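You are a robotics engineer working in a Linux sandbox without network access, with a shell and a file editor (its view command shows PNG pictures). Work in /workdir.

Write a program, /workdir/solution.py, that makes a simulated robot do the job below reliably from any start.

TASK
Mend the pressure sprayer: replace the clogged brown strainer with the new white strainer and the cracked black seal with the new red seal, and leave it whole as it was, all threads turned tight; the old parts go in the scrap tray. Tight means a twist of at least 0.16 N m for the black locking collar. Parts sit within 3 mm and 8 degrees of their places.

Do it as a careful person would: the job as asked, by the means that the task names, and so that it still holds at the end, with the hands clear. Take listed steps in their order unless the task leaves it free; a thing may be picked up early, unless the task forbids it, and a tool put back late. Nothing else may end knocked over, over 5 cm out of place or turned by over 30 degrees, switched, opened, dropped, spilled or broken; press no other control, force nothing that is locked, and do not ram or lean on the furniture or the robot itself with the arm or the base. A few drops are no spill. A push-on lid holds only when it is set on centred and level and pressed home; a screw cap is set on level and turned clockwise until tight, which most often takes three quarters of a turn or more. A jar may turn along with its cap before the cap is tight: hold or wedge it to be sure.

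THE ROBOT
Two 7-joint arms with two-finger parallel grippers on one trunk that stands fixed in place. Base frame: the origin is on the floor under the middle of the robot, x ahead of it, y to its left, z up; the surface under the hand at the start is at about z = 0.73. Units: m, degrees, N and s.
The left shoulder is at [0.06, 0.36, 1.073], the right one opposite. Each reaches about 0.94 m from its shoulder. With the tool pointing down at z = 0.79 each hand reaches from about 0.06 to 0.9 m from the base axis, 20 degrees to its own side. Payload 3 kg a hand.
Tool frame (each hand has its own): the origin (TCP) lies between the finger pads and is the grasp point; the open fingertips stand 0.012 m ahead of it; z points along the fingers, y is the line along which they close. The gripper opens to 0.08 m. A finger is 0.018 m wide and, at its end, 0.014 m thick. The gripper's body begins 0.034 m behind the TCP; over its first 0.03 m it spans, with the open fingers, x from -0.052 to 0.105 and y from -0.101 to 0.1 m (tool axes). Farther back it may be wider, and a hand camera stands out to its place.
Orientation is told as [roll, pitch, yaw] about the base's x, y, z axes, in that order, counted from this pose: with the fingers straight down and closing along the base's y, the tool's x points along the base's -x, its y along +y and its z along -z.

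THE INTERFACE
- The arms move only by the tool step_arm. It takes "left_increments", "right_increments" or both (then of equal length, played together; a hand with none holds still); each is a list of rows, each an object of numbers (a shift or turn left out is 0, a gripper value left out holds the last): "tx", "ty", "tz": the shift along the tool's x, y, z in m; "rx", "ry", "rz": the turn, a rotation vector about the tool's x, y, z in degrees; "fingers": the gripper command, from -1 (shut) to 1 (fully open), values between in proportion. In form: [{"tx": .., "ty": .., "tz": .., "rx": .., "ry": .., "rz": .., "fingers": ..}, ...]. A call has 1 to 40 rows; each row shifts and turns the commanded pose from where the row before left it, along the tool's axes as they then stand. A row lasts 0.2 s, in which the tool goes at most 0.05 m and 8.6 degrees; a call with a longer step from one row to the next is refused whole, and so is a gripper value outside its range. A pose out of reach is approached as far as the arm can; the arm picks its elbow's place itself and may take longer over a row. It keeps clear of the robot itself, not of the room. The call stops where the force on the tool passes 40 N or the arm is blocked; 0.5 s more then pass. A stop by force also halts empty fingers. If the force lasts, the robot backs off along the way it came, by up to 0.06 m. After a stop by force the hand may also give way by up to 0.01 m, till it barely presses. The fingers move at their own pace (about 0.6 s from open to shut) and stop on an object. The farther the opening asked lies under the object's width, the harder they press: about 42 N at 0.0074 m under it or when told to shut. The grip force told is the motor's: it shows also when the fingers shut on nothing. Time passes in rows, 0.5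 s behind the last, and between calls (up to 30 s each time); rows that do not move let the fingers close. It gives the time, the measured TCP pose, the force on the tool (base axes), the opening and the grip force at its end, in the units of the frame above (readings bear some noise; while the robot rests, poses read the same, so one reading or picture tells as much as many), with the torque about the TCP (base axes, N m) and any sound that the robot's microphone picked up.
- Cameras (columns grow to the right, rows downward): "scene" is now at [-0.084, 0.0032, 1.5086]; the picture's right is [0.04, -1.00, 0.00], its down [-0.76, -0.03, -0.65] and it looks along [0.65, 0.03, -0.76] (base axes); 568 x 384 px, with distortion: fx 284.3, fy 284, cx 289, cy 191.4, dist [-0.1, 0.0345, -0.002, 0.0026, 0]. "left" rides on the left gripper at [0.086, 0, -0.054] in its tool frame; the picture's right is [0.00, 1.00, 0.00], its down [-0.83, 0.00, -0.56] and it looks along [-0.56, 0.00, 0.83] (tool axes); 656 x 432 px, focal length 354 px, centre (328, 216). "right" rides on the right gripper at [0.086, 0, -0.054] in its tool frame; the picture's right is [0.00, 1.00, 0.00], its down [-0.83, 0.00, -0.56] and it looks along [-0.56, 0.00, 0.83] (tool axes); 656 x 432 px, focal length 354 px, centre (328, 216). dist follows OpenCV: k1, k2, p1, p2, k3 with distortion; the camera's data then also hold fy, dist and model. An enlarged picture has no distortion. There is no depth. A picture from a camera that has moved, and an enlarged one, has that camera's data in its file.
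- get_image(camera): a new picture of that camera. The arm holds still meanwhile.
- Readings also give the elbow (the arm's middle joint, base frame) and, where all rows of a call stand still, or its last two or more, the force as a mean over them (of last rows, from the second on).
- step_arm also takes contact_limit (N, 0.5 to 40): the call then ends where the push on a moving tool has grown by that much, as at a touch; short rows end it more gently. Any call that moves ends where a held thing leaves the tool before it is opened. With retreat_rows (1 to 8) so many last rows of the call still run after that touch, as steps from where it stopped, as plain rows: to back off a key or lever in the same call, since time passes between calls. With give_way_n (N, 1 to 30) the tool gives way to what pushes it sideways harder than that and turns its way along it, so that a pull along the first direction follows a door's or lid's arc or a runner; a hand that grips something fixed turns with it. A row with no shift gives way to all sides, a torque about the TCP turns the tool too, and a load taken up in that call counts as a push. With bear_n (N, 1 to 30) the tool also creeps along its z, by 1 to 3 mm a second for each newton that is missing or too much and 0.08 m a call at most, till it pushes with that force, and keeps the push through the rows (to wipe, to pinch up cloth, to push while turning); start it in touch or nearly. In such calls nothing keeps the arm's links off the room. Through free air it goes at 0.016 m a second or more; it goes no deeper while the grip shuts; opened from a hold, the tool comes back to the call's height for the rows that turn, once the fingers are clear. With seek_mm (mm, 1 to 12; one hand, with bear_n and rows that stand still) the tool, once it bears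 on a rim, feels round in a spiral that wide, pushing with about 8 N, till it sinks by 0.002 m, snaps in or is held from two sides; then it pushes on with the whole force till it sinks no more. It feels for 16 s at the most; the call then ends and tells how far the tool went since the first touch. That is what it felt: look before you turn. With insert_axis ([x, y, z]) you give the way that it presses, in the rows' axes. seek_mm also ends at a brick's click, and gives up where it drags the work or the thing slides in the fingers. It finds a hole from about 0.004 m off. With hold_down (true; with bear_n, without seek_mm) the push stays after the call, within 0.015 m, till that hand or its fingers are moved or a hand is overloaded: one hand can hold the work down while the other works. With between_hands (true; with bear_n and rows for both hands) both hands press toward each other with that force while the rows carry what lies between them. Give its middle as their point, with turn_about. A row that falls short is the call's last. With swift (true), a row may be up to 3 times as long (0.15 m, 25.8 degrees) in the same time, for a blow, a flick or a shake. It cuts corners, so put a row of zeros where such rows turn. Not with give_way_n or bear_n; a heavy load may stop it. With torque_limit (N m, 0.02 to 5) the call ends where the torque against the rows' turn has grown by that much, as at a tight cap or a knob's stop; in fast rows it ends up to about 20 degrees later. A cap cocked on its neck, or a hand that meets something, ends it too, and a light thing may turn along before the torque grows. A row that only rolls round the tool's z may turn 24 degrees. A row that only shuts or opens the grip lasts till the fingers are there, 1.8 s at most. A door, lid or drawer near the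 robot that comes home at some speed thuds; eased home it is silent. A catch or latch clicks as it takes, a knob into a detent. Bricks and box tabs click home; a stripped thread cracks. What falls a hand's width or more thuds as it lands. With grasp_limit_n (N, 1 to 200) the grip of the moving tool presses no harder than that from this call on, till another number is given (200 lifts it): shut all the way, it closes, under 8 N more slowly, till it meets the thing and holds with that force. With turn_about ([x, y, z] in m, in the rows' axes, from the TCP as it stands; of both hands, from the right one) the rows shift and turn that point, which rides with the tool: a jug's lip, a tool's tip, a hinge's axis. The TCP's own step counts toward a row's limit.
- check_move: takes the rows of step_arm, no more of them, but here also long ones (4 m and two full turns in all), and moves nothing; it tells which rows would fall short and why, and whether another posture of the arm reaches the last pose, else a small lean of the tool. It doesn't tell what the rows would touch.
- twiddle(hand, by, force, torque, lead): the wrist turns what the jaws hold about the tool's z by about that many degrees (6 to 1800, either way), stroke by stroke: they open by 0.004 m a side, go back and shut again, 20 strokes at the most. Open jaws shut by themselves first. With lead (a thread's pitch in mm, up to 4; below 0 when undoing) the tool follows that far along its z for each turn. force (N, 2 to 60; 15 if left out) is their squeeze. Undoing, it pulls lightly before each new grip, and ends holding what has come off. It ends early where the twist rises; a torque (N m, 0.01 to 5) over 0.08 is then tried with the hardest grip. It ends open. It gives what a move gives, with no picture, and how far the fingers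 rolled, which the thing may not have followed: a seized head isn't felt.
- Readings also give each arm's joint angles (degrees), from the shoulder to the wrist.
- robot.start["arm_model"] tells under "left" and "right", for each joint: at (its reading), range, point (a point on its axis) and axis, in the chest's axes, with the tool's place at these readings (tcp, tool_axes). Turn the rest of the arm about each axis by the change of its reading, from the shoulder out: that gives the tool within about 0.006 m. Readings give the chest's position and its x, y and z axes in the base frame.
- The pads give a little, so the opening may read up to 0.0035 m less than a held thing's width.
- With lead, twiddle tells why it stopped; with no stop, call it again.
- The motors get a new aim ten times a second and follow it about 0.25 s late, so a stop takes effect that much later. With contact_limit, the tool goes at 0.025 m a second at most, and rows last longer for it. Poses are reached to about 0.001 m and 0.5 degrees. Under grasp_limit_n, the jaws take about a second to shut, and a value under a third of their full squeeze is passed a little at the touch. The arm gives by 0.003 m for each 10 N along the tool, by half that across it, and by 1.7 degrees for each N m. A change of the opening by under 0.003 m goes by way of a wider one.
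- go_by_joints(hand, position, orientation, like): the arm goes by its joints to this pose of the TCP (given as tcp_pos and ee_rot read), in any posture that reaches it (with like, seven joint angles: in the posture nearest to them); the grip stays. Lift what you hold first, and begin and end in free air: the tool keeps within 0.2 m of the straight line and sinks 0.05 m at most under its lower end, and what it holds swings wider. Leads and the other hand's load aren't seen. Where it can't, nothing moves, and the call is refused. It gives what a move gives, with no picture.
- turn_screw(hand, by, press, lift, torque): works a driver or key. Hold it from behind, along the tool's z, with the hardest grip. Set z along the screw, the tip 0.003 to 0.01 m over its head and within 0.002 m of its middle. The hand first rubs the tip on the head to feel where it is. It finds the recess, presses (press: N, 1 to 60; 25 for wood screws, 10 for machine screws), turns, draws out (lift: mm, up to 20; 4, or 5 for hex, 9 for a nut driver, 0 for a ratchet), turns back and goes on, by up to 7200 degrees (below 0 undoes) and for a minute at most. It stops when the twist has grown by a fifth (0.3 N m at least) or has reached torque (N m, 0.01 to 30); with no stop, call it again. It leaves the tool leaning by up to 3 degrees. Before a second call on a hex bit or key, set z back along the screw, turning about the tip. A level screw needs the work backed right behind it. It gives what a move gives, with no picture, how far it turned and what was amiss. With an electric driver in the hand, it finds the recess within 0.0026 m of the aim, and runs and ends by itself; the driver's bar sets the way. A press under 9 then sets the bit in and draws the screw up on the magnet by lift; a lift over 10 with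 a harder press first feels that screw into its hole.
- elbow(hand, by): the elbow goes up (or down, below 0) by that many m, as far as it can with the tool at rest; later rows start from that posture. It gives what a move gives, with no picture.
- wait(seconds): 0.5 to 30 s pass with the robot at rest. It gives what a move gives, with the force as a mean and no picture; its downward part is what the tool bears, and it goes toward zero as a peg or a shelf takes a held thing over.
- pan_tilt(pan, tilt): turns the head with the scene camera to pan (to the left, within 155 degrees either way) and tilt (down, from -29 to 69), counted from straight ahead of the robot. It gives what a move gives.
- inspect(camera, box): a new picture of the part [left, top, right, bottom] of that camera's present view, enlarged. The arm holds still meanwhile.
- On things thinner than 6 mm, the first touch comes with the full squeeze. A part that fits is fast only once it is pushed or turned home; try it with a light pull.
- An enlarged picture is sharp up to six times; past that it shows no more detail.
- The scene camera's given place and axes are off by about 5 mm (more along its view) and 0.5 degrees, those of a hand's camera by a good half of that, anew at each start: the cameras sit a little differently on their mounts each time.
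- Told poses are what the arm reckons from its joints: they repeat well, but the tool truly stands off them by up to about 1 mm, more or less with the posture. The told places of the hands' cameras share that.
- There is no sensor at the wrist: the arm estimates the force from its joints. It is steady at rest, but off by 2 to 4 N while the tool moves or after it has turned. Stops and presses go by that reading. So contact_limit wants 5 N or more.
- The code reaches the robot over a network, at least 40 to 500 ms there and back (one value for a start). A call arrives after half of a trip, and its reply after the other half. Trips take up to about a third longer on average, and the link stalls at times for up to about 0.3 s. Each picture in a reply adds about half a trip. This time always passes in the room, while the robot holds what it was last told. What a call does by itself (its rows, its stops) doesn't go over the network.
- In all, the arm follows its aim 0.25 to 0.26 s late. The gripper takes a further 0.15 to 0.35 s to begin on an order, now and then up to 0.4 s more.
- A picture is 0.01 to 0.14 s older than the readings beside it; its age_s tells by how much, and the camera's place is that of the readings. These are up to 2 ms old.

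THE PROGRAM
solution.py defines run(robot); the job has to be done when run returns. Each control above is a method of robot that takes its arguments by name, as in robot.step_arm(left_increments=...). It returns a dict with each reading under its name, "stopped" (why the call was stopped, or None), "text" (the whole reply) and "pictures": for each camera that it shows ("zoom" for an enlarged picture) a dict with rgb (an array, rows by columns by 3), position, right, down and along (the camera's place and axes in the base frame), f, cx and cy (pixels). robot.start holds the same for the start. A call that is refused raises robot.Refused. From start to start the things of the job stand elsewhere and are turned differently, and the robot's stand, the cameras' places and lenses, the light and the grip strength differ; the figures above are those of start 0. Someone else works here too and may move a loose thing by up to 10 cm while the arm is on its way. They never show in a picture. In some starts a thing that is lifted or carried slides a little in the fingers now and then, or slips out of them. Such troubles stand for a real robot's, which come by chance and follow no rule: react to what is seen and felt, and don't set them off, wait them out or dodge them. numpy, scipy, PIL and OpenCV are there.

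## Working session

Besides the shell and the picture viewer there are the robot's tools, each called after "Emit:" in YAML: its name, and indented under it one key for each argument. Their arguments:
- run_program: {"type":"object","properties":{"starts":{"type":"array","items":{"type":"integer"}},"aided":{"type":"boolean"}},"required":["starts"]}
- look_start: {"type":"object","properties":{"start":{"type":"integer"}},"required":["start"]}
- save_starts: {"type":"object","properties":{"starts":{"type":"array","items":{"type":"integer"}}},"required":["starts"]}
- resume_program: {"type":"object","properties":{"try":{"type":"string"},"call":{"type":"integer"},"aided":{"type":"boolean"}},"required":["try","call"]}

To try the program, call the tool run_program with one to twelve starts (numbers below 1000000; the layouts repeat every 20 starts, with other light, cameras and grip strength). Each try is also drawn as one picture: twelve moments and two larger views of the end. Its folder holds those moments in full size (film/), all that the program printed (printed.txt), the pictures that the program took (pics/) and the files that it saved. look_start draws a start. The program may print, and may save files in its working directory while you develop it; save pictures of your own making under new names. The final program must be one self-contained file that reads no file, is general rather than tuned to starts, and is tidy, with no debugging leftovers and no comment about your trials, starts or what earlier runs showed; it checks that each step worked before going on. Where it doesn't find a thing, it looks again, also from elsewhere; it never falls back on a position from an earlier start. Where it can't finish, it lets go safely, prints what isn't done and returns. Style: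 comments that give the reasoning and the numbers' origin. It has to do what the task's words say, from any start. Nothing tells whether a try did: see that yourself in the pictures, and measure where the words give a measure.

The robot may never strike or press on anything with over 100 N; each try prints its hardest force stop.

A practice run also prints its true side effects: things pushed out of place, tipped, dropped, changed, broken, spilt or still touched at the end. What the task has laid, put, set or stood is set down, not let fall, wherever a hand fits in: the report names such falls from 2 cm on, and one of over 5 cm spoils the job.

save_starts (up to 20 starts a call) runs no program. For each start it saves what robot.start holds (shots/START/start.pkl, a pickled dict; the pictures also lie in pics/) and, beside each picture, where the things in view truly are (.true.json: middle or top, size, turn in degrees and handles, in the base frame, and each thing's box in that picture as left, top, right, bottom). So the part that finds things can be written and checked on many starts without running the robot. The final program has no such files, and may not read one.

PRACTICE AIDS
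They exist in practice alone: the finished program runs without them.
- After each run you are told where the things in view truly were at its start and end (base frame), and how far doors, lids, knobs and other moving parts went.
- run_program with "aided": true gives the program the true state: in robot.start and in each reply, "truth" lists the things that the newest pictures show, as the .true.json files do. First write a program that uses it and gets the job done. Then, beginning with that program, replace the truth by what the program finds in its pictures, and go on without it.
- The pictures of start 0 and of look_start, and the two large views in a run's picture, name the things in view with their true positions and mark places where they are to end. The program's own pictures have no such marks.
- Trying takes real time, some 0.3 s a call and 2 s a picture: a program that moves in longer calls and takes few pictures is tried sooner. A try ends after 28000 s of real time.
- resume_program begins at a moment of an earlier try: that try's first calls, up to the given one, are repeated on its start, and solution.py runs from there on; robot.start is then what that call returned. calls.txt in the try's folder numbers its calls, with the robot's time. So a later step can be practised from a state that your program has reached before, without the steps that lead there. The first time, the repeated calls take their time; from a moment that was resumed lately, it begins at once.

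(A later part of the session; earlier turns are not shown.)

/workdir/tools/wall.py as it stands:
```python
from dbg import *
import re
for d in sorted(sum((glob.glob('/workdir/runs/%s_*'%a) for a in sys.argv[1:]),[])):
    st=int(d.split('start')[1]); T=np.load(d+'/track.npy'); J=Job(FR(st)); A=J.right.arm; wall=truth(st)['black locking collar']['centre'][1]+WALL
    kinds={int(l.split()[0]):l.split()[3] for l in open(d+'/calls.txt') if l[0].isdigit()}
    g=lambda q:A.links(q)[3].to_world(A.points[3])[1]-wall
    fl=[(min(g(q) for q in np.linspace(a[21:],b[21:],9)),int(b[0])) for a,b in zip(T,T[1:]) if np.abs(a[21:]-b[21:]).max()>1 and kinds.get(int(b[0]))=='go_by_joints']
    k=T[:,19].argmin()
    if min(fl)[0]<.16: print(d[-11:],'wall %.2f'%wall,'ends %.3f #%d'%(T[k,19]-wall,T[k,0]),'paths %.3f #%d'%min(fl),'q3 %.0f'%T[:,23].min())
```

Emit:
run_program:
  starts: [140,141,142,143,144,145,146,147,148,149,150,151]

```text
start 140: the program ran to its end; ended at 637 s after 426 calls; force stops 0; side effects: none; picture: runs/032_start140/film.png
truly, at the start (base frame, m): new white strainer middle [0.665, -0.042, 0.78], turned 158.0 degrees; new red seal middle [0.627, -0.21, 0.744], turned -49.0 degrees; yellow-handled air pump middle [0.555, 0.09, 0.917], turned -90.0 degrees; black locking collar middle [0.555, 0.09, 0.922], turned -90.0 degrees; scrap tray top [0.483, -0.115, 0.742], turned -90.0 degrees; white spray button middle [0.662, -0.305, 0.839], slid to -0.0 (shut 0.0, open 0.005); white spray head middle [0.662, -0.305, 0.807], turned 70.0 degrees; pink spray button middle [0.732, -0.332, 0.837], slid to -0.0 (shut 0.0, open 0.005); pink spray head middle [0.732, -0.332, 0.805], turned -140.0 degrees; white-topped spray bottle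 middle [0.662, -0.305, 0.777], turned 70.0 degrees; purple spray button middle [0.789, -0.323, 0.837], slid to -0.0 (shut 0.0, open 0.005); scrap tray middle [0.483, -0.115, 0.753], turned -90.0 degrees; pressure sprayer tank middle [0.555, 0.097, 0.826], turned -90.0 degrees; dip tube of the white head middle [0.662, -0.301, 0.756], turned to -0.1 degrees (shut -32.0, open 32.0); purple spray head middle [0.789, -0.323, 0.805], turned -30.0 degrees; pink-topped spray bottle middle [0.732, -0.332, 0.776], turned -140.0 degrees
truly, at the end (base frame, m): new white strainer middle [0.555, 0.091, 0.881], turned 103.0 degrees; new red seal middle [0.555, 0.09, 0.926], turned -80.0 degrees; yellow-handled air pump middle [0.555, 0.09, 0.917], turned -20.0 degrees; black locking collar middle [0.555, 0.09, 0.922], turned -3.0 degrees; clogged brown strainer middle [0.484, -0.066, 0.784], turned -148.0 degrees; cracked black seal middle [0.483, -0.125, 0.748], turned 151.0 degrees; scrap tray top [0.483, -0.115, 0.742], turned -90.0 degrees
truly, parts that move: white spray button slides from 0 (shut) to 5 (open) mm: -0 at the start, -0 to -0 on the way, -0 at the end; pink spray button slides from 0 (shut) to 5 (open) mm: -0 at the start, -0 to -0 on the way, -0 at the end; purple spray button slides from 0 (shut) to 5 (open) mm: -0 at the start, -0 to -0 on the way, -0 at the end; dip tube of the white head turns from -32 (shut) to 32 (open) degrees: -0.1 at the start, -0.1 to -0.1 on the way, -0.1 at the end; blue spray button slides from 0 (shut) to 5 (open) mm: -0 at the start, -0 to -0 on the way, -0 at the end; green spray button slides from 0 (shut) to 5 (open) mm: -0 at the start, -0 to -0 on the way, -0 at the end; flip lid of the solution bottle turns from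 0 (shut) to 150 (open) degrees: -0 at the start, -0 to -0 on the way, -0 at the end; dip tube of the pink head turns from -32 (shut) to 32 (open) degrees: -0.1 at the start, -0.1 to -0.1 on the way, -0.1 at the end
The sprayer is mended and the old parts are in the scrap tray.

start 141: the program ran to its end; ended at 733 s after 491 calls; force stops 0; side effects: none; picture: runs/032_start141/film.png
truly, at the start (base frame, m): new white strainer middle [0.547, 0.069, 0.78], turned -125.0 degrees; new red seal middle [0.53, -0.194, 0.744], turned -56.0 degrees; yellow-handled air pump middle [0.455, 0.09, 0.917], turned -90.0 degrees; black locking collar middle [0.455, 0.09, 0.922], turned -90.0 degrees; scrap tray top [0.383, -0.115, 0.742], turned -90.0 degrees; white spray button middle [0.562, -0.305, 0.839], slid to -0.0 (shut 0.0, open 0.005); white spray head middle [0.562, -0.305, 0.807], turned 70.0 degrees; pink spray button middle [0.632, -0.332, 0.837], slid to -0.0 (shut 0.0, open 0.005); purple spray button middle [0.689, -0.323, 0.837], slid to -0.0 (shut 0.0, open 0.005); pink spray head middle [0.632, -0.332, 0.805], turned -140.0 degrees; flip lid of the solution bottle middle [0.794, -0.339, 0.893], turned to -0.0 degrees (shut 0.0, open 150.0); purple spray head middle [0.689, -0.323, 0.805], turned -30.0 degrees; teal cap middle [0.794, -0.339, 0.883], turned 160.0 degrees; white-topped spray bottle middle [0.562, -0.305, 0.777], turned 70.0 degrees; dip tube of the white head middle [0.562, -0.301, 0.756], turned to -0.1 degrees (shut -32.0, open 32.0); blue spray button middle [0.57, 0.5, 0.837], slid to -0.0 (shut 0.0, open 0.005)
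truly, at the end (base frame, m): new white strainer middle [0.455, 0.09, 0.881], turned 23.0 degrees; yellow-handled air pump middle [0.455, 0.09, 0.917], turned -30.0 degrees; black locking collar middle [0.455, 0.09, 0.922], turned -1.0 degrees; clogged brown strainer middle [0.384, -0.066, 0.784], turned -134.0 degrees; cracked black seal middle [0.384, -0.125, 0.748], turned 151.0 degrees; scrap tray top [0.383, -0.115, 0.742], turned -90.0 degrees; white spray button middle [0.562, -0.305, 0.839], slid to -0.0 (shut 0.0, open 0.005); white spray head middle [0.562, -0.305, 0.807], turned 70.0 degrees; blue spray button middle [0.57, 0.5, 0.837], slid to -0.0 (shut 0.0, open 0.005); blue spray head middle [0.57, 0.5, 0.805], turned 0.0 degrees; white suction hose middle [0.378, 0.465, 0.734]; pink spray button middle [0.632, -0.332, 0.837], slid to -0.0 (shut 0.0, open 0.005)
truly, parts that move: white spray button slides from 0 (shut) to 5 (open) mm: -0 at the start, -0 to -0 on the way, -0 at the end; pink spray button slides from 0 (shut) to 5 (open) mm: -0 at the start, -0 to -0 on the way, -0 at the end; purple spray button slides from 0 (shut) to 5 (open) mm: -0 at the start, -0 to -0 on the way, -0 at the end; flip lid of the solution bottle turns from 0 (shut) to 150 (open) degrees: -0 at the start, -0 to -0 on the way, -0 at the end; dip tube of the white head turns from -32 (shut) to 32 (open) degrees: -0.1 at the start, -0.1 to -0.1 on the way, -0.1 at the end; blue spray button slides from 0 (shut) to 5 (open) mm: -0 at the start, -0 to -0 on the way, -0 at the end; green spray button slides from 0 (shut) to 5 (open) mm: -0 at the start, -0 to -0 on the way, -0 at the end; dip tube of the pink head turns from -32 (shut) to 32 (open) degrees: -0.1 at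 the start, -0.1 to -0.1 on the way, -0.1 at the end
Setback: the pump slipped out of the fingers.
The sprayer is mended and the old parts are in the scrap tray.

start 142: the program ran to its end; ended at 648 s after 439 calls; force stops 0; side effects: none; picture: runs/032_start142/film.png
truly, at the start (base frame, m): new white strainer middle [0.558, -0.068, 0.78], turned 122.0 degrees; new red seal middle [0.578, -0.187, 0.738], turned -105.0 degrees; yellow-handled air pump middle [0.455, 0.14, 0.917], turned -90.0 degrees; black locking collar middle [0.455, 0.14, 0.922], turned -90.0 degrees; scrap tray top [0.383, -0.065, 0.742], turned -90.0 degrees; white spray button middle [0.562, -0.255, 0.839], slid to -0.0 (shut 0.0, open 0.005); pink spray button middle [0.632, -0.282, 0.837], slid to -0.0 (shut 0.0, open 0.005); purple spray button middle [0.689, -0.273, 0.837], slid to -0.0 (shut 0.0, open 0.005); white spray head middle [0.562, -0.255, 0.807], turned 70.0 degrees; pink spray head middle [0.632, -0.282, 0.805], turned -140.0 degrees; flip lid of the solution bottle middle [0.794, -0.289, 0.893], turned to -0.0 degrees (shut 0.0, open 150.0); teal cap middle [0.794, -0.289, 0.883], turned 160.0 degrees; purple spray head middle [0.689, -0.273, 0.805], turned -30.0 degrees; white-topped spray bottle middle [0.562, -0.255, 0.777], turned 70.0 degrees; pink-topped spray bottle middle [0.632, -0.282, 0.776], turned -140.0 degrees; purple-topped spray bottle middle [0.689, -0.273, 0.776], turned -30.0 degrees
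truly, at the end (base frame, m): new white strainer middle [0.454, 0.14, 0.881], turned 95.0 degrees; yellow-handled air pump middle [0.454, 0.14, 0.917], turned -14.0 degrees; black locking collar middle [0.455, 0.14, 0.922], turned -3.0 degrees; clogged brown strainer middle [0.384, -0.016, 0.784], turned -148.0 degrees; cracked black seal middle [0.384, -0.075, 0.748], turned 152.0 degrees; scrap tray top [0.383, -0.065, 0.742], turned -90.0 degrees; white spray button middle [0.562, -0.255, 0.839], slid to -0.0 (shut 0.0, open 0.005); white spray head middle [0.562, -0.255, 0.807], turned 70.0 degrees; pressure sprayer tank middle [0.455, 0.147, 0.826], turned -91.0 degrees; blue spray button middle [0.57, 0.55, 0.837], slid to -0.0 (shut 0.0, open 0.005)
truly, parts that move: white spray button slides from 0 (shut) to 5 (open) mm: -0 at the start, -0 to -0 on the way, -0 at the end; pink spray button slides from 0 (shut) to 5 (open) mm: -0 at the start, -0 to -0 on the way, -0 at the end; purple spray button slides from 0 (shut) to 5 (open) mm: -0 at the start, -0 to -0 on the way, -0 at the end; flip lid of the solution bottle turns from 0 (shut) to 150 (open) degrees: -0 at the start, -0 to -0 on the way, -0 at the end; blue spray button slides from 0 (shut) to 5 (open) mm: -0 at the start, -0 to -0 on the way, -0 at the end; green spray button slides from 0 (shut) to 5 (open) mm: -0 at the start, -0 to -0 on the way, -0 at the end; dip tube of the white head turns from -32 (shut) to 32 (open) degrees: -0.1 at the start, -0.1 to -0.1 on the way, -0.1 at the end; dip tube of the purple head turns from -32 (shut) to 32 (open) degrees: -0.1 at the start, -0.1 to -0.1 on the way, -0.1 at the end
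The sprayer is mended and the old parts are in the scrap tray.

start 143: the program ran to its end; ended at 710 s after 466 calls; force stops 0; side effects: none; picture: runs/032_start143/film.png
truly, at the start (base frame, m): new white strainer middle [0.548, -0.106, 0.78], turned -74.0 degrees; new red seal middle [0.643, -0.042, 0.744], turned 76.0 degrees; yellow-handled air pump middle [0.505, 0.14, 0.917], turned -90.0 degrees; black locking collar middle [0.505, 0.14, 0.922], turned -90.0 degrees; scrap tray top [0.433, -0.065, 0.742], turned -90.0 degrees; white spray button middle [0.612, -0.255, 0.839], slid to -0.0 (shut 0.0, open 0.005); pink spray button middle [0.682, -0.282, 0.837], slid to -0.0 (shut 0.0, open 0.005); white spray head middle [0.612, -0.255, 0.807], turned 70.0 degrees; purple spray button middle [0.739, -0.273, 0.837], slid to -0.0 (shut 0.0, open 0.005); flip lid of the solution bottle middle [0.844, -0.289, 0.893], turned to -0.0 degrees (shut 0.0, open 150.0); pink spray head middle [0.682, -0.282, 0.805], turned -140.0 degrees; teal cap middle [0.844, -0.289, 0.883], turned 160.0 degrees; purple spray head middle [0.739, -0.273, 0.805], turned -30.0 degrees; pressure sprayer tank middle [0.505, 0.147, 0.826], turned -90.0 degrees; white-topped spray bottle middle [0.612, -0.255, 0.777], turned 70.0 degrees; pink-topped spray bottle middle [0.682, -0.282, 0.776], turned -140.0 degrees
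truly, at the end (base frame, m): new white strainer middle [0.504, 0.14, 0.881], turned -95.0 degrees; new red seal middle [0.504, 0.14, 0.926], turned 159.0 degrees; yellow-handled air pump middle [0.504, 0.14, 0.917], turned -18.0 degrees; black locking collar middle [0.505, 0.14, 0.922], turned 8.0 degrees; clogged brown strainer middle [0.413, -0.024, 0.784], turned -147.0 degrees; cracked black seal middle [0.435, -0.075, 0.748], turned 152.0 degrees; scrap tray top [0.433, -0.065, 0.742], turned -90.0 degrees; white spray button middle [0.612, -0.255, 0.839], slid to -0.0 (shut 0.0, open 0.005)
truly, parts that move: white spray button slides from 0 (shut) to 5 (open) mm: -0 at the start, -0 to -0 on the way, -0 at the end; pink spray button slides from 0 (shut) to 5 (open) mm: -0 at the start, -0 to -0 on the way, -0 at the end; purple spray button slides from 0 (shut) to 5 (open) mm: -0 at the start, -0 to -0 on the way, -0 at the end; flip lid of the solution bottle turns from 0 (shut) to 150 (open) degrees: -0 at the start, -0 to -0 on the way, -0 at the end; blue spray button slides from 0 (shut) to 5 (open) mm: -0 at the start, -0 to -0 on the way, -0 at the end; green spray button slides from 0 (shut) to 5 (open) mm: -0 at the start, -0 to -0 on the way, -0 at the end; dip tube of the white head turns from -32 (shut) to 32 (open) degrees: -0.1 at the start, -0.1 to -0.1 on the way, -0.1 at the end; dip tube of the purple head turns from -32 (shut) to 32 (open) degrees: -0.1 at the start, -0.1 to -0.1 on the way, -0.1 at the end
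Setback: the collar is no longer where it was.
The sprayer is mended and the old parts are in the scrap tray.

start 144: the program ran to its end; ended at 622 s after 429 calls; force stops 1, the hardest at 40 N; side effects: none; picture: runs/032_start144/film.png
truly, at the start (base frame, m): new white strainer middle [0.605, 0.015, 0.78], turned -43.0 degrees; new red seal middle [0.559, -0.075, 0.744], turned -45.0 degrees; yellow-handled air pump middle [0.505, 0.14, 0.917], turned -90.0 degrees; black locking collar middle [0.505, 0.14, 0.922], turned -90.0 degrees; scrap tray top [0.433, -0.065, 0.742], turned -90.0 degrees; white spray button middle [0.612, -0.255, 0.839], slid to -0.0 (shut 0.0, open 0.005); pink spray button middle [0.682, -0.282, 0.837], slid to -0.0 (shut 0.0, open 0.005); white spray head middle [0.612, -0.255, 0.807], turned 70.0 degrees; purple spray button middle [0.739, -0.273, 0.837], slid to -0.0 (shut 0.0, open 0.005); flip lid of the solution bottle middle [0.844, -0.289, 0.893], turned to -0.0 degrees (shut 0.0, open 150.0); pink spray head middle [0.682, -0.282, 0.805], turned -140.0 degrees; pressure sprayer tank middle [0.505, 0.147, 0.826], turned -90.0 degrees; teal cap middle [0.844, -0.289, 0.883], turned 160.0 degrees; purple spray head middle [0.739, -0.273, 0.805], turned -30.0 degrees; blue spray button middle [0.62, 0.55, 0.837], slid to -0.0 (shut 0.0, open 0.005); blue spray head middle [0.62, 0.55, 0.805], turned 0.0 degrees
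truly, at the end (base frame, m): new white strainer middle [0.505, 0.14, 0.881], turned 112.0 degrees; yellow-handled air pump middle [0.504, 0.139, 0.917], turned -20.0 degrees; black locking collar middle [0.505, 0.14, 0.922], turned 4.0 degrees; clogged brown strainer middle [0.436, -0.016, 0.784], turned -149.0 degrees; cracked black seal middle [0.434, -0.074, 0.748], turned 151.0 degrees; scrap tray top [0.433, -0.065, 0.742], turned -90.0 degrees; white spray button middle [0.612, -0.255, 0.839], slid to -0.0 (shut 0.0, open 0.005)
truly, parts that move: white spray button slides from 0 (shut) to 5 (open) mm: -0 at the start, -0 to -0 on the way, -0 at the end; pink spray button slides from 0 (shut) to 5 (open) mm: -0 at the start, -0 to -0 on the way, -0 at the end; purple spray button slides from 0 (shut) to 5 (open) mm: -0 at the start, -0 to -0 on the way, -0 at the end; flip lid of the solution bottle turns from 0 (shut) to 150 (open) degrees: -0 at the start, -0 to -0 on the way, -0 at the end; blue spray button slides from 0 (shut) to 5 (open) mm: -0 at the start, -0 to -0 on the way, -0 at the end; dip tube of the white head turns from -32 (shut) to 32 (open) degrees: -0.1 at the start, -0.1 to -0.1 on the way, -0.1 at the end; green spray button slides from 0 (shut) to 5 (open) mm: -0 at the start, -0 to -0 on the way, -0 at the end; dip tube of the pink head turns from -32 (shut) to 32 (open) degrees: -0.1 at the start, -0.1 to -0.1 on the way, -0.1 at the end
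The sprayer is mended and the old parts are in the scrap tray.

start 145: the program ran to its end; ended at 590 s after 430 calls; force stops 0; side effects: none; picture: runs/032_start145/film.png
truly, at the start (base frame, m): new white strainer middle [0.511, -0.173, 0.78], turned -143.0 degrees; new red seal middle [0.587, -0.031, 0.744], turned 75.0 degrees; yellow-handled air pump middle [0.455, 0.04, 0.917], turned -90.0 degrees; black locking collar middle [0.455, 0.04, 0.922], turned -90.0 degrees; scrap tray top [0.383, -0.165, 0.742], turned -90.0 degrees; white spray button middle [0.563, -0.355, 0.839], slid to -0.0 (shut 0.0, open 0.005); pink spray button middle [0.632, -0.381, 0.837], slid to -0.0 (shut 0.0, open 0.005); white spray head middle [0.563, -0.355, 0.807], turned 70.0 degrees; purple spray button middle [0.689, -0.373, 0.837], slid to -0.0 (shut 0.0, open 0.005); pink spray head middle [0.632, -0.381, 0.805], turned -140.0 degrees; flip lid of the solution bottle middle [0.794, -0.388, 0.893], turned to -0.0 degrees (shut 0.0, open 150.0); teal cap middle [0.794, -0.389, 0.883], turned 160.0 degrees; purple spray head middle [0.689, -0.373, 0.805], turned -30.0 degrees; pressure sprayer tank middle [0.455, 0.047, 0.826], turned -90.0 degrees; blue spray button middle [0.57, 0.45, 0.837], slid to -0.0 (shut 0.0, open 0.005); white-topped spray bottle middle [0.563, -0.355, 0.777], turned 70.0 degrees
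truly, at the end (base frame, m): new red seal middle [0.454, 0.04, 0.926], turned 116.0 degrees; yellow-handled air pump middle [0.454, 0.04, 0.917], turned -20.0 degrees; black locking collar middle [0.455, 0.04, 0.922], turned 2.0 degrees; clogged brown strainer middle [0.384, -0.115, 0.784], turned -133.0 degrees; cracked black seal middle [0.382, -0.175, 0.748], turned -73.0 degrees; scrap tray top [0.383, -0.165, 0.742], turned -90.0 degrees; white spray button middle [0.563, -0.355, 0.839], slid to -0.0 (shut 0.0, open 0.005); white spray head middle [0.563, -0.355, 0.807], turned 70.0 degrees; blue spray button middle [0.57, 0.45, 0.837], slid to -0.0 (shut 0.0, open 0.005); blue spray head middle [0.57, 0.45, 0.805], turned 0.0 degrees; white suction hose middle [0.378, 0.415, 0.734]; pink spray button middle [0.632, -0.381, 0.837], slid to -0.0 (shut 0.0, open 0.005); white suction hose middle [0.378, 0.493, 0.734]
truly, parts that move: white spray button slides from 0 (shut) to 5 (open) mm: -0 at the start, -0 to -0 on the way, -0 at the end; pink spray button slides from 0 (shut) to 5 (open) mm: -0 at the start, -0 to -0 on the way, -0 at the end; purple spray button slides from 0 (shut) to 5 (open) mm: -0 at the start, -0 to -0 on the way, -0 at the end; flip lid of the solution bottle turns from 0 (shut) to 150 (open) degrees: -0 at the start, -0 to -0 on the way, -0 at the end; blue spray button slides from 0 (shut) to 5 (open) mm: -0 at the start, -0 to -0 on the way, -0 at the end; green spray button slides from 0 (shut) to 5 (open) mm: -0 at the start, -0 to -0 on the way, -0 at the end; dip tube of the white head turns from -32 (shut) to 32 (open) degrees: -0.1 at the start, -0.1 to -0.1 on the way, -0.1 at the end; dip tube of the green head turns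 from -32 (shut) to 32 (open) degrees: -0.1 at the start, -0.1 to -0.1 on the way, -0.1 at the end
The sprayer is mended and the old parts are in the scrap tray.

start 146: the program ran to its end; ended at 636 s after 426 calls; force stops 0; side effects: none; picture: runs/032_start146/film.png
truly, at the start (base frame, m): new white strainer middle [0.742, -0.137, 0.78], turned -13.0 degrees; new red seal middle [0.643, -0.169, 0.744], turned -141.0 degrees; yellow-handled air pump middle [0.605, 0.14, 0.917], turned -90.0 degrees; black locking collar middle [0.605, 0.14, 0.922], turned -90.0 degrees; scrap tray top [0.533, -0.065, 0.742], turned -90.0 degrees; pressure sprayer tank middle [0.605, 0.147, 0.826], turned -90.0 degrees; white spray button middle [0.712, -0.255, 0.839], slid to -0.0 (shut 0.0, open 0.005); white spray head middle [0.712, -0.255, 0.807], turned 70.0 degrees; pink spray button middle [0.782, -0.282, 0.837], slid to -0.0 (shut 0.0, open 0.005)
truly, at the end (base frame, m): new white strainer middle [0.605, 0.14, 0.881], turned -20.0 degrees; new red seal middle [0.605, 0.14, 0.926], turned -93.0 degrees; yellow-handled air pump middle [0.605, 0.14, 0.917], turned -20.0 degrees; black locking collar middle [0.605, 0.14, 0.922], turned -1.0 degrees; clogged brown strainer middle [0.534, -0.017, 0.784], turned -148.0 degrees; cracked black seal middle [0.533, -0.076, 0.748], turned -89.0 degrees; scrap tray top [0.533, -0.065, 0.742], turned -90.0 degrees
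truly, parts that move: white spray button slides from 0 (shut) to 5 (open) mm: -0 at the start, -0 to -0 on the way, -0 at the end; pink spray button slides from 0 (shut) to 5 (open) mm: -0 at the start, -0 to -0 on the way, -0 at the end; blue spray button slides from 0 (shut) to 5 (open) mm: -0 at the start, -0 to -0 on the way, -0 at the end; green spray button slides from 0 (shut) to 5 (open) mm: -0 at the start, -0 to -0 on the way, -0 at the end; purple spray button slides from 0 (shut) to 5 (open) mm: -0 at the start, -0 to -0 on the way, -0 at the end; dip tube of the white head turns from -32 (shut) to 32 (open) degrees: -0.1 at the start, -0.1 to -0.1 on the way, -0.1 at the end; dip tube of the purple head turns from -32 (shut) to 32 (open) degrees: -0.1 at the start, -0.1 to -0.1 on the way, -0.1 at the end; flip lid of the solution bottle turns from 0 (shut) to 150 (open) degrees: -0 at the start, -0 to -0 on the way, -0 at the end
The sprayer is mended and the old parts are in the scrap tray.

start 147: the program ran to its end; ended at 690 s after 448 calls; force stops 0; side effects: none; picture: runs/032_start147/film.png
truly, at the start (base frame, m): new white strainer middle [0.707, -0.218, 0.751], turned -145.0 degrees; new red seal middle [0.604, -0.132, 0.744], turned 47.0 degrees; yellow-handled air pump middle [0.555, 0.14, 0.917], turned -90.0 degrees; black locking collar middle [0.555, 0.14, 0.922], turned -90.0 degrees; scrap tray top [0.483, -0.065, 0.742], turned -90.0 degrees; white spray button middle [0.662, -0.255, 0.839], slid to -0.0 (shut 0.0, open 0.005); white spray head middle [0.662, -0.255, 0.807], turned 69.0 degrees; scrap tray middle [0.483, -0.065, 0.753], turned -90.0 degrees; pink spray button middle [0.734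, -0.286, 0.837], slid to -0.0 (shut 0.0, open 0.005); white-topped spray bottle middle [0.662, -0.255, 0.777], turned 69.0 degrees; pink spray head middle [0.734, -0.286, 0.805], turned -144.0 degrees; pressure sprayer tank middle [0.555, 0.147, 0.826], turned -90.0 degrees; dip tube of the white head middle [0.662, -0.251, 0.756], turned to -0.1 degrees (shut -32.0, open 32.0); purple spray button middle [0.789, -0.273, 0.837], slid to -0.0 (shut 0.0, open 0.005); blue spray button middle [0.67, 0.55, 0.837], slid to -0.0 (shut 0.0, open 0.005); purple spray head middle [0.789, -0.273, 0.805], turned -30.0 degrees
truly, at the end (base frame, m): new red seal middle [0.555, 0.139, 0.926], turned 94.0 degrees; yellow-handled air pump middle [0.555, 0.139, 0.917], turned -9.0 degrees; black locking collar middle [0.555, 0.14, 0.922], turned -1.0 degrees; clogged brown strainer middle [0.483, -0.016, 0.784], turned -150.0 degrees; cracked black seal middle [0.484, -0.075, 0.748], turned -90.0 degrees; scrap tray top [0.483, -0.065, 0.742], turned -90.0 degrees
truly, parts that move: white spray button slides from 0 (shut) to 5 (open) mm: -0 at the start, -0 to -0 on the way, -0 at the end; pink spray button slides from 0 (shut) to 5 (open) mm: -0 at the start, -0 to -0 on the way, -0 at the end; dip tube of the white head turns from -32 (shut) to 32 (open) degrees: -0.1 at the start, -0.1 to -0.1 on the way, -0.1 at the end; purple spray button slides from 0 (shut) to 5 (open) mm: -0 at the start, -0 to -0 on the way, -0 at the end; blue spray button slides from 0 (shut) to 5 (open) mm: -0 at the start, -0 to -0 on the way, -0 at the end; green spray button slides from 0 (shut) to 5 (open) mm: -0 at the start, -0 to -0 on the way, -0 at the end; flip lid of the solution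 bottle turns from 0 (shut) to 150 (open) degrees: -0 at the start, -0 to -0 on the way, -0 at the end; dip tube of the pink head turns from -32 (shut) to 32 (open) degrees: -0 at the start, -0 to -0 on the way, -0 at the end
The sprayer is mended and the old parts are in the scrap tray.

start 148: the program ran to its end; ended at 580 s after 425 calls; force stops 0; side effects: none; picture: runs/032_start148/film.png
truly, at the start (base frame, m): new white strainer middle [0.603, 0.116, 0.78], turned 10.0 degrees; new red seal middle [0.566, -0.079, 0.744], turned -77.0 degrees; yellow-handled air pump middle [0.505, 0.14, 0.917], turned -90.0 degrees; black locking collar middle [0.505, 0.14, 0.922], turned -90.0 degrees; scrap tray top [0.433, -0.065, 0.742], turned -90.0 degrees; white spray button middle [0.612, -0.255, 0.839], slid to -0.0 (shut 0.0, open 0.005); flip lid of the solution bottle middle [0.844, -0.289, 0.893], turned to -0.0 degrees (shut 0.0, open 150.0); pink spray button middle [0.682, -0.282, 0.837], slid to -0.0 (shut 0.0, open 0.005); purple spray button middle [0.739, -0.273, 0.837], slid to -0.0 (shut 0.0, open 0.005); teal cap middle [0.844, -0.289, 0.883], turned 160.0 degrees; white spray head middle [0.612, -0.255, 0.807], turned 70.0 degrees; pink spray head middle [0.682, -0.282, 0.805], turned -140.0 degrees; purple spray head middle [0.739, -0.273, 0.805], turned -30.0 degrees; pressure sprayer tank middle [0.505, 0.147, 0.826], turned -90.0 degrees; white-topped spray bottle middle [0.612, -0.255, 0.777], turned 70.0 degrees; pink-topped spray bottle middle [0.682, -0.282, 0.776], turned -140.0 degrees
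truly, at the end (base frame, m): new white strainer middle [0.505, 0.139, 0.881], turned 157.0 degrees; new red seal middle [0.505, 0.14, 0.926], turned -112.0 degrees; yellow-handled air pump middle [0.505, 0.139, 0.917], turned -20.0 degrees; black locking collar middle [0.505, 0.14, 0.922], turned -18.0 degrees; clogged brown strainer middle [0.432, -0.016, 0.784], turned -148.0 degrees; cracked black seal middle [0.433, -0.075, 0.748], turned 152.0 degrees; scrap tray top [0.433, -0.065, 0.742], turned -90.0 degrees; white spray button middle [0.612, -0.255, 0.839], slid to -0.0 (shut 0.0, open 0.005)
truly, parts that move: white spray button slides from 0 (shut) to 5 (open) mm: -0 at the start, -0 to -0 on the way, -0 at the end; flip lid of the solution bottle turns from 0 (shut) to 150 (open) degrees: -0 at the start, -0 to -0 on the way, -0 at the end; pink spray button slides from 0 (shut) to 5 (open) mm: -0 at the start, -0 to -0 on the way, -0 at the end; purple spray button slides from 0 (shut) to 5 (open) mm: -0 at the start, -0 to -0 on the way, -0 at the end; blue spray button slides from 0 (shut) to 5 (open) mm: -0 at the start, -0 to -0 on the way, -0 at the end; green spray button slides from 0 (shut) to 5 (open) mm: -0 at the start, -0 to -0 on the way, -0 at the end; dip tube of the white head turns from -32 (shut) to 32 (open) degrees: -0.1 at the start, -0.1 to -0.1 on the way, -0.1 at the end; dip tube of the purple head turns from -32 (shut) to 32 (open) degrees: -0.1 at the start, -0.1 to -0.1 on the way, -0.1 at the end
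The sprayer is mended and the old parts are in the scrap tray.

start 149: the program ran to its end; ended at 805 s after 556 calls; force stops 0; side effects: none; picture: runs/032_start149/film.png
truly, at the start (base frame, m): new white strainer middle [0.639, 0.065, 0.78], turned -146.0 degrees; new red seal middle [0.545, -0.164, 0.744], turned 38.0 degrees; yellow-handled air pump middle [0.505, 0.14, 0.917], turned -90.0 degrees; black locking collar middle [0.505, 0.14, 0.922], turned -90.0 degrees; scrap tray top [0.433, -0.065, 0.742], turned -90.0 degrees; white spray button middle [0.612, -0.255, 0.839], slid to -0.0 (shut 0.0, open 0.005); white spray head middle [0.612, -0.255, 0.807], turned 70.0 degrees; pink spray button middle [0.682, -0.282, 0.837], slid to -0.0 (shut 0.0, open 0.005); pink spray head middle [0.682, -0.282, 0.805], turned -140.0 degrees; purple spray button middle [0.739, -0.273, 0.837], slid to -0.0 (shut 0.0, open 0.005); purple spray head middle [0.739, -0.273, 0.805], turned -30.0 degrees; white-topped spray bottle middle [0.612, -0.255, 0.777], turned 70.0 degrees; dip tube of the white head middle [0.612, -0.251, 0.756], turned to -0.1 degrees (shut -32.0, open 32.0); flip lid of the solution bottle middle [0.844, -0.289, 0.893], turned to -0.0 degrees (shut 0.0, open 150.0); teal cap middle [0.844, -0.289, 0.883], turned 160.0 degrees; pink-topped spray bottle middle [0.682, -0.282, 0.776], turned -140.0 degrees
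truly, at the end (base frame, m): new white strainer middle [0.505, 0.14, 0.881], turned -96.0 degrees; yellow-handled air pump middle [0.505, 0.14, 0.917], turned -11.0 degrees; black locking collar middle [0.505, 0.14, 0.922], turned 8.0 degrees; clogged brown strainer middle [0.414, -0.025, 0.784], turned -142.0 degrees; cracked black seal middle [0.433, -0.075, 0.748], turned 150.0 degrees; scrap tray top [0.433, -0.065, 0.742], turned -90.0 degrees; white spray button middle [0.612, -0.255, 0.839], slid to -0.0 (shut 0.0, open 0.005)
truly, parts that move: white spray button slides from 0 (shut) to 5 (open) mm: -0 at the start, -0 to -0 on the way, -0 at the end; pink spray button slides from 0 (shut) to 5 (open) mm: -0 at the start, -0 to -0 on the way, -0 at the end; purple spray button slides from 0 (shut) to 5 (open) mm: -0 at the start, -0 to -0 on the way, -0 at the end; dip tube of the white head turns from -32 (shut) to 32 (open) degrees: -0.1 at the start, -0.1 to -0.1 on the way, -0.1 at the end; flip lid of the solution bottle turns from 0 (shut) to 150 (open) degrees: -0 at the start, -0 to -0 on the way, -0 at the end; blue spray button slides from 0 (shut) to 5 (open) mm: -0 at the start, -0 to -0 on the way, -0 at the end; green spray button slides from 0 (shut) to 5 (open) mm: -0 at the start, -0 to -0 on the way, -0 at the end; dip tube of the pink head turns from -32 (shut) to 32 (open) degrees: -0.1 at the start, -0.1 to -0.1 on the way, -0.1 at the end
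Setback: the new seal slipped out of the fingers.
Setback: the new seal slipped out of the fingers.
The sprayer is mended and the old parts are in the scrap tray.

start 150: the program ran to its end; ended at 651 s after 426 calls; force stops 0; side effects: none; picture: runs/032_start150/film.png
truly, at the start (base frame, m): new white strainer middle [0.565, -0.008, 0.78], turned 178.0 degrees; new red seal middle [0.548, -0.157, 0.744], turned -39.0 degrees; yellow-handled air pump middle [0.455, 0.14, 0.917], turned -90.0 degrees; black locking collar middle [0.455, 0.14, 0.922], turned -90.0 degrees; scrap tray top [0.383, -0.065, 0.742], turned -90.0 degrees; white spray button middle [0.562, -0.255, 0.839], slid to -0.0 (shut 0.0, open 0.005); pink spray button middle [0.632, -0.282, 0.837], slid to -0.0 (shut 0.0, open 0.005); white spray head middle [0.562, -0.255, 0.807], turned 70.0 degrees; purple spray button middle [0.689, -0.273, 0.837], slid to -0.0 (shut 0.0, open 0.005); pink spray head middle [0.632, -0.282, 0.805], turned -140.0 degrees; flip lid of the solution bottle middle [0.794, -0.289, 0.893], turned to -0.0 degrees (shut 0.0, open 150.0); teal cap middle [0.794, -0.289, 0.883], turned 160.0 degrees; purple spray head middle [0.689, -0.273, 0.805], turned -30.0 degrees; pressure sprayer tank middle [0.455, 0.147, 0.826], turned -90.0 degrees; white-topped spray bottle middle [0.562, -0.255, 0.777], turned 70.0 degrees; pink-topped spray bottle middle [0.632, -0.282, 0.776], turned -140.0 degrees
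truly, at the end (base frame, m): new white strainer middle [0.455, 0.139, 0.881], turned 135.0 degrees; new red seal middle [0.455, 0.14, 0.926], turned -45.0 degrees; yellow-handled air pump middle [0.455, 0.14, 0.917], turned -3.0 degrees; black locking collar middle [0.455, 0.14, 0.922], turned -6.0 degrees; clogged brown strainer middle [0.384, -0.015, 0.784], turned -148.0 degrees; cracked black seal middle [0.383, -0.075, 0.748], turned 153.0 degrees; scrap tray top [0.383, -0.065, 0.742], turned -90.0 degrees; white spray button middle [0.562, -0.255, 0.839], slid to -0.0 (shut 0.0, open 0.005); white spray head middle [0.562, -0.255, 0.807], turned 70.0 degrees; pressure sprayer tank middle [0.455, 0.147, 0.826], turned -89.0 degrees; blue spray button middle [0.57, 0.55, 0.837], slid to -0.0 (shut 0.0, open 0.005)
truly, parts that move: white spray button slides from 0 (shut) to 5 (open) mm: -0 at the start, -0 to -0 on the way, -0 at the end; pink spray button slides from 0 (shut) to 5 (open) mm: -0 at the start, -0 to -0 on the way, -0 at the end; purple spray button slides from 0 (shut) to 5 (open) mm: -0 at the start, -0 to -0 on the way, -0 at the end; flip lid of the solution bottle turns from 0 (shut) to 150 (open) degrees: -0 at the start, -0 to -0 on the way, -0 at the end; blue spray button slides from 0 (shut) to 5 (open) mm: -0 at the start, -0 to -0 on the way, -0 at the end; green spray button slides from 0 (shut) to 5 (open) mm: -0 at the start, -0 to -0 on the way, -0 at the end; dip tube of the white head turns from -32 (shut) to 32 (open) degrees: -0.1 at the start, -0.1 to -0.1 on the way, -0.1 at the end; dip tube of the purple head turns from -32 (shut) to 32 (open) degrees: -0.1 at the start, -0.1 to -0.1 on the way, -0.1 at the end
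The sprayer is mended and the old parts are in the scrap tray.

start 151: the program ran to its end; ended at 677 s after 468 calls; force stops 0; side effects: none; picture: runs/032_start151/film.png
truly, at the start (base frame, m): new white strainer middle [0.536, 0.019, 0.78], turned -8.0 degrees; yellow-handled air pump middle [0.405, 0.14, 0.917], turned -90.0 degrees; black locking collar middle [0.405, 0.14, 0.922], turned -90.0 degrees; scrap tray top [0.333, -0.065, 0.742], turned -90.0 degrees; flip lid of the solution bottle middle [0.744, -0.289, 0.893], turned to -0.0 degrees (shut 0.0, open 150.0); teal cap middle [0.744, -0.289, 0.883], turned 160.0 degrees; purple spray button middle [0.639, -0.273, 0.837], slid to -0.0 (shut 0.0, open 0.005); pink spray button middle [0.582, -0.282, 0.837], slid to -0.0 (shut 0.0, open 0.005); purple spray head middle [0.639, -0.273, 0.805], turned -30.0 degrees; white spray button middle [0.512, -0.255, 0.839], slid to -0.0 (shut 0.0, open 0.005); pink spray head middle [0.582, -0.282, 0.805], turned -140.0 degrees; blue spray button middle [0.52, 0.55, 0.837], slid to -0.0 (shut 0.0, open 0.005); pressure sprayer leaflet middle [0.712, 0.008, 0.863], turned -88.0 degrees; green spray button middle [0.63, 0.57, 0.839], slid to -0.0 (shut 0.0, open 0.005); white spray head middle [0.512, -0.255, 0.807], turned 70.0 degrees; blue spray head middle [0.52, 0.55, 0.805], turned 0.0 degrees
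truly, at the end (base frame, m): new white strainer middle [0.404, 0.14, 0.881], turned 41.0 degrees; yellow-handled air pump middle [0.404, 0.141, 0.917], turned -21.0 degrees; black locking collar middle [0.405, 0.14, 0.922], turned -1.0 degrees; clogged brown strainer middle [0.334, -0.017, 0.784], turned -135.0 degrees; cracked black seal middle [0.334, -0.075, 0.748], turned 150.0 degrees; scrap tray top [0.333, -0.065, 0.742], turned -90.0 degrees; white spray button middle [0.512, -0.255, 0.839], slid to -0.0 (shut 0.0, open 0.005); white spray head middle [0.512, -0.255, 0.807], turned 70.0 degrees; pink spray button middle [0.582, -0.282, 0.837], slid to -0.0 (shut 0.0, open 0.005); pressure sprayer tank middle [0.405, 0.148, 0.826], turned -90.0 degrees; blue spray head middle [0.52, 0.55, 0.805], turned 0.0 degrees; pink spray head middle [0.582, -0.282, 0.805], turned -140.0 degrees; white-topped spray bottle middle [0.512, -0.255, 0.777], turned 70.0 degrees
truly, parts that move: flip lid of the solution bottle turns from 0 (shut) to 150 (open) degrees: -0 at the start, -0 to -0 on the way, -0 at the end; purple spray button slides from 0 (shut) to 5 (open) mm: -0 at the start, -0 to -0 on the way, -0 at the end; pink spray button slides from 0 (shut) to 5 (open) mm: -0 at the start, -0 to -0 on the way, -0 at the end; white spray button slides from 0 (shut) to 5 (open) mm: -0 at the start, -0 to -0 on the way, -0 at the end; blue spray button slides from 0 (shut) to 5 (open) mm: -0 at the start, -0 to -0 on the way, -0 at the end; green spray button slides from 0 (shut) to 5 (open) mm: -0 at the start, -0 to -0 on the way, -0 at the end; dip tube of the white head turns from -32 (shut) to 32 (open) degrees: -0.1 at the start, -0.1 to -0.1 on the way, -0.1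 at the end; dip tube of the purple head turns from -32 (shut) to 32 (open) degrees: -0.1 at the start, -0.1 to -0.1 on the way, -0.1 at the end
Setback: the collar is no longer where it was.
The sprayer is mended and the old parts are in the scrap tray.
```

```bash
cd /workdir; ls runs | tail -15; grep -l leant runs/032*/log.txt; ./py tools/wall.py 032; cat tools/st.sh; tools/st.sh 032 | head -60
```

```text
029_start121
029_start127
029_start131
032_start140
032_start141
032_start142
032_start143
032_start144
032_start145
032_start146
032_start147
032_start148
032_start149
032_start150
032_start151
32_start141 wall -0.60 ends 0.157 #258 paths 0.157 #258 q3 -1
32_start142 wall -0.55 ends 0.153 #261 paths 0.153 #260 q3 -9
32_start143 wall -0.55 ends 0.158 #213 paths 0.158 #213 q3 -6
32_start147 wall -0.55 ends 0.165 #252 paths 0.153 #253 q3 -5
32_start149 wall -0.55 ends 0.155 #262 paths 0.155 #265 q3 -8
32_start150 wall -0.55 ends 0.150 #254 paths 0.150 #254 q3 -7
32_start151 wall -0.55 ends 0.197 #380 paths 0.158 #25 q3 -0
#!/bin/bash
# st.sh RUN: tightening strokes, pecks, tray check
for d in $(ls -d /workdir/runs/$1_* | sort -V); do f=$d/log.txt
echo "${d##*start}: T $(sed -n '/ tighten$/,$p' $f | grep turn_collar | awk '{printf "%.0f/%.0f ", -$4,-$6}') z$(grep collar_rise $f | tail -1 | awk '{print $10}' | tr -d ']') pecks $(grep -E 'feel 9.00 left [1-9]' $f | wc -l) tray $(grep 'put_down TRAY' $f | awk '{printf "%s ",$7}') mouth $(grep 'fit .* lower_into' $f | awk '{print $7}' | sort | head -2 | tr '\n' ' ') grip $(grep ' grip r' $f | sed 's/.* \([01]\.[0-9][0-9]\) \[.*was.*/\1/' | sort | head -1)"; done
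140: T 270/270 270/270 270/270 47/47 45/45 45/10  z-10.4 pecks 0 tray 0.94 0.91  mouth 0.71 0.71  grip 0.79
141: T 270/270 270/270 270/270 50/50 45/33 45/7  z-10.5 pecks 0 tray 0.95 0.94  mouth 0.74 0.74  grip 0.81
142: T 270/270 270/270 270/270 59/59 45/35 45/8  z-10.6 pecks 0 tray 0.93 0.92  mouth 0.35 0.72  grip 0.80
143: T 270/270 270/270 270/270 45/45 45/45 45/3  z-11.1 pecks 0 tray 0.95 0.93  mouth 0.72 0.73  grip 0.75
144: T 270/270 270/270 270/270 45/45 45/44 45/6  z-10.7 pecks 2 tray 0.99 0.80  mouth 0.63 0.73  grip 0.79
145: T 270/270 270/270 270/270 45/45 45/44 45/5  z-10.8 pecks 0 tray 0.89 0.92  mouth 0.70 0.71  grip 0.80
146: T 270/270 270/270 270/270 68/68 45/38 45/10  z-10.3 pecks 0 tray 0.80 0.94  mouth 0.73 0.73  grip 0.80
147: T 270/270 270/270 270/270 56/56 45/23 45/13  z-10.7 pecks 0 tray 0.96 0.95  mouth 0.68 0.68  grip 0.75
148: T 270/270 270/270 270/270 45/45 45/36 45/13  z-10.8 pecks 0 tray 0.95 0.92  mouth 0.75 0.76  grip 0.80
149: T 270/270 270/270 270/270 50/51 45/45 45/1  z-10.5 pecks 0 tray 0.96 0.86  mouth 0.73 0.73  grip 0.80
150: T 270/270 270/270 270/270 45/45 45/45 45/4  z-10.6 pecks 0 tray 0.89 0.92  mouth 0.40 0.68  grip 0.78
151: T 270/270 270/270 270/270 52/52 45/41 45/3  z-10.6 pecks 1 tray 0.87 0.85  mouth 0.61 0.67  grip 0.76
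```

```bash
cd /workdir && grep -n -i "stop" runs/032_start144/log.txt | cut -c1-220 | head -20
```

```text
48:#104 164s      > step_arm stopped in row 3 (left hand): TOUCH
85:#161 244s      > step_arm stopped in row 3 (left hand): TOUCH
132:#242 357s      > step_arm stopped in row 4 (left hand): TOUCH
147:#271 396s      > step_arm stopped in row 8 (right hand): the force on the tool passed its limit at 40 N (the readings are from after the stop); the commande
182:#319 462s      > step_arm stopped in row 5 (left hand): TOUCH
184:#321 465s      > step_arm stopped in row 5 (left hand): TOUCH
234:#411 603s      > step_arm stopped in row 3 (left hand): the torque grew by the amount asked
245:#429 622s end cpu 55.05 ['stops so far: 1, the hardest at 40 N']
```

```bash
cd /workdir && sed -n 136,160p runs/032_start144/log.txt | cut -c1-330
```

```text
#246 361s    fit r85 see_on_tank STRAINER 0.84 [-0.1 -0.1 -74.9] tilt 0.00
#246 361s install new seal
#246 361s pick_up new seal
#246 361s find new seal
#252 369s    rec r86 shown new seal OK 0.66 sc 0.71 0.67 tint 0.88 [53.6 -217.3 -177.7] tilt 13.44 
#255 373s    rec r88 shown new seal OK 0.90 sc 0.74 0.59 tint 0.99 [54.2 -215.2 -177.5] tilt 0.47 
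#255 373s    fit r90 look_for SEAL 0.91 [54.2 -215.1 -177.4] tilt 0.32
#264 383s    fit r91 leaflet_face LEAFLET 0.99 [199.9 -134.3 -183.7] tilt 0.00
#264 383s    choose r92 right cost 0.07 clear 9.57 [-0.3 0.2 37.9] [54.2 -215.1 14.1] [23.0 64.0]
#267 391s take right new seal
#269 392s    rec r93 take new seal OK 0.95 sc 0.71 0.40 tint 0.98 [53.7 -214.7 -176.0] tilt 0.66 
#271 396s      > step_arm stopped in row 8 (right hand): the force on the tool passed its limit at 40 N (the readings are from after the stop); the commande
#271 396s    feel 40.00 left 1.11 off [0.0 0.0 0.0] F [-0.7 0.6 0.7]
#272 398s    shut right True 44.90
#272 398s    take way [0.0 0.0 1.0]
#273 399s lower_into right
#276 405s    grip r95 new seal 0.93 [-1.7 0.2 15.4] was [-1.1 -0.0 15.1] lean [0.3 -0.7] 
#276 405s    fit r96 lower_into STRAINER 0.77 [-0.1 -0.2 -74.7] tilt 0.00
#276 405s    fit r97 lower_into STRAINER 0.77 [-0.1 -0.2 -74.7] tilt 0.00
#279 407s    grip r98 new seal 0.92 [-1.9 0.3 15.5] was [-1.7 0.2 15.4] lean [0.5 -0.5] 
#279 407s    fit r99 lower_into STRAINER 0.80 [-0.0 -0.1 -74.7] tilt 0.00
#279 407s    fit r100 lower_into STRAINER 0.77 [0.0 -0.0 -74.7] tilt 0.00
#281 410s    feel 8.35 left 1.35 off [0.3 0.2 1.4] F [-1.4 -0.2 3.8]
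#285 414s    rec r101 see_on_tank new seal OK 0.91 sc 0.66 tint 0.94 [-0.0 -0.1 5.8] tilt 0.53 
#285 414s    fit r102 see_on_tank SEAL 0.90 [-0.1 -0.1 5.8] tilt 0.52
```

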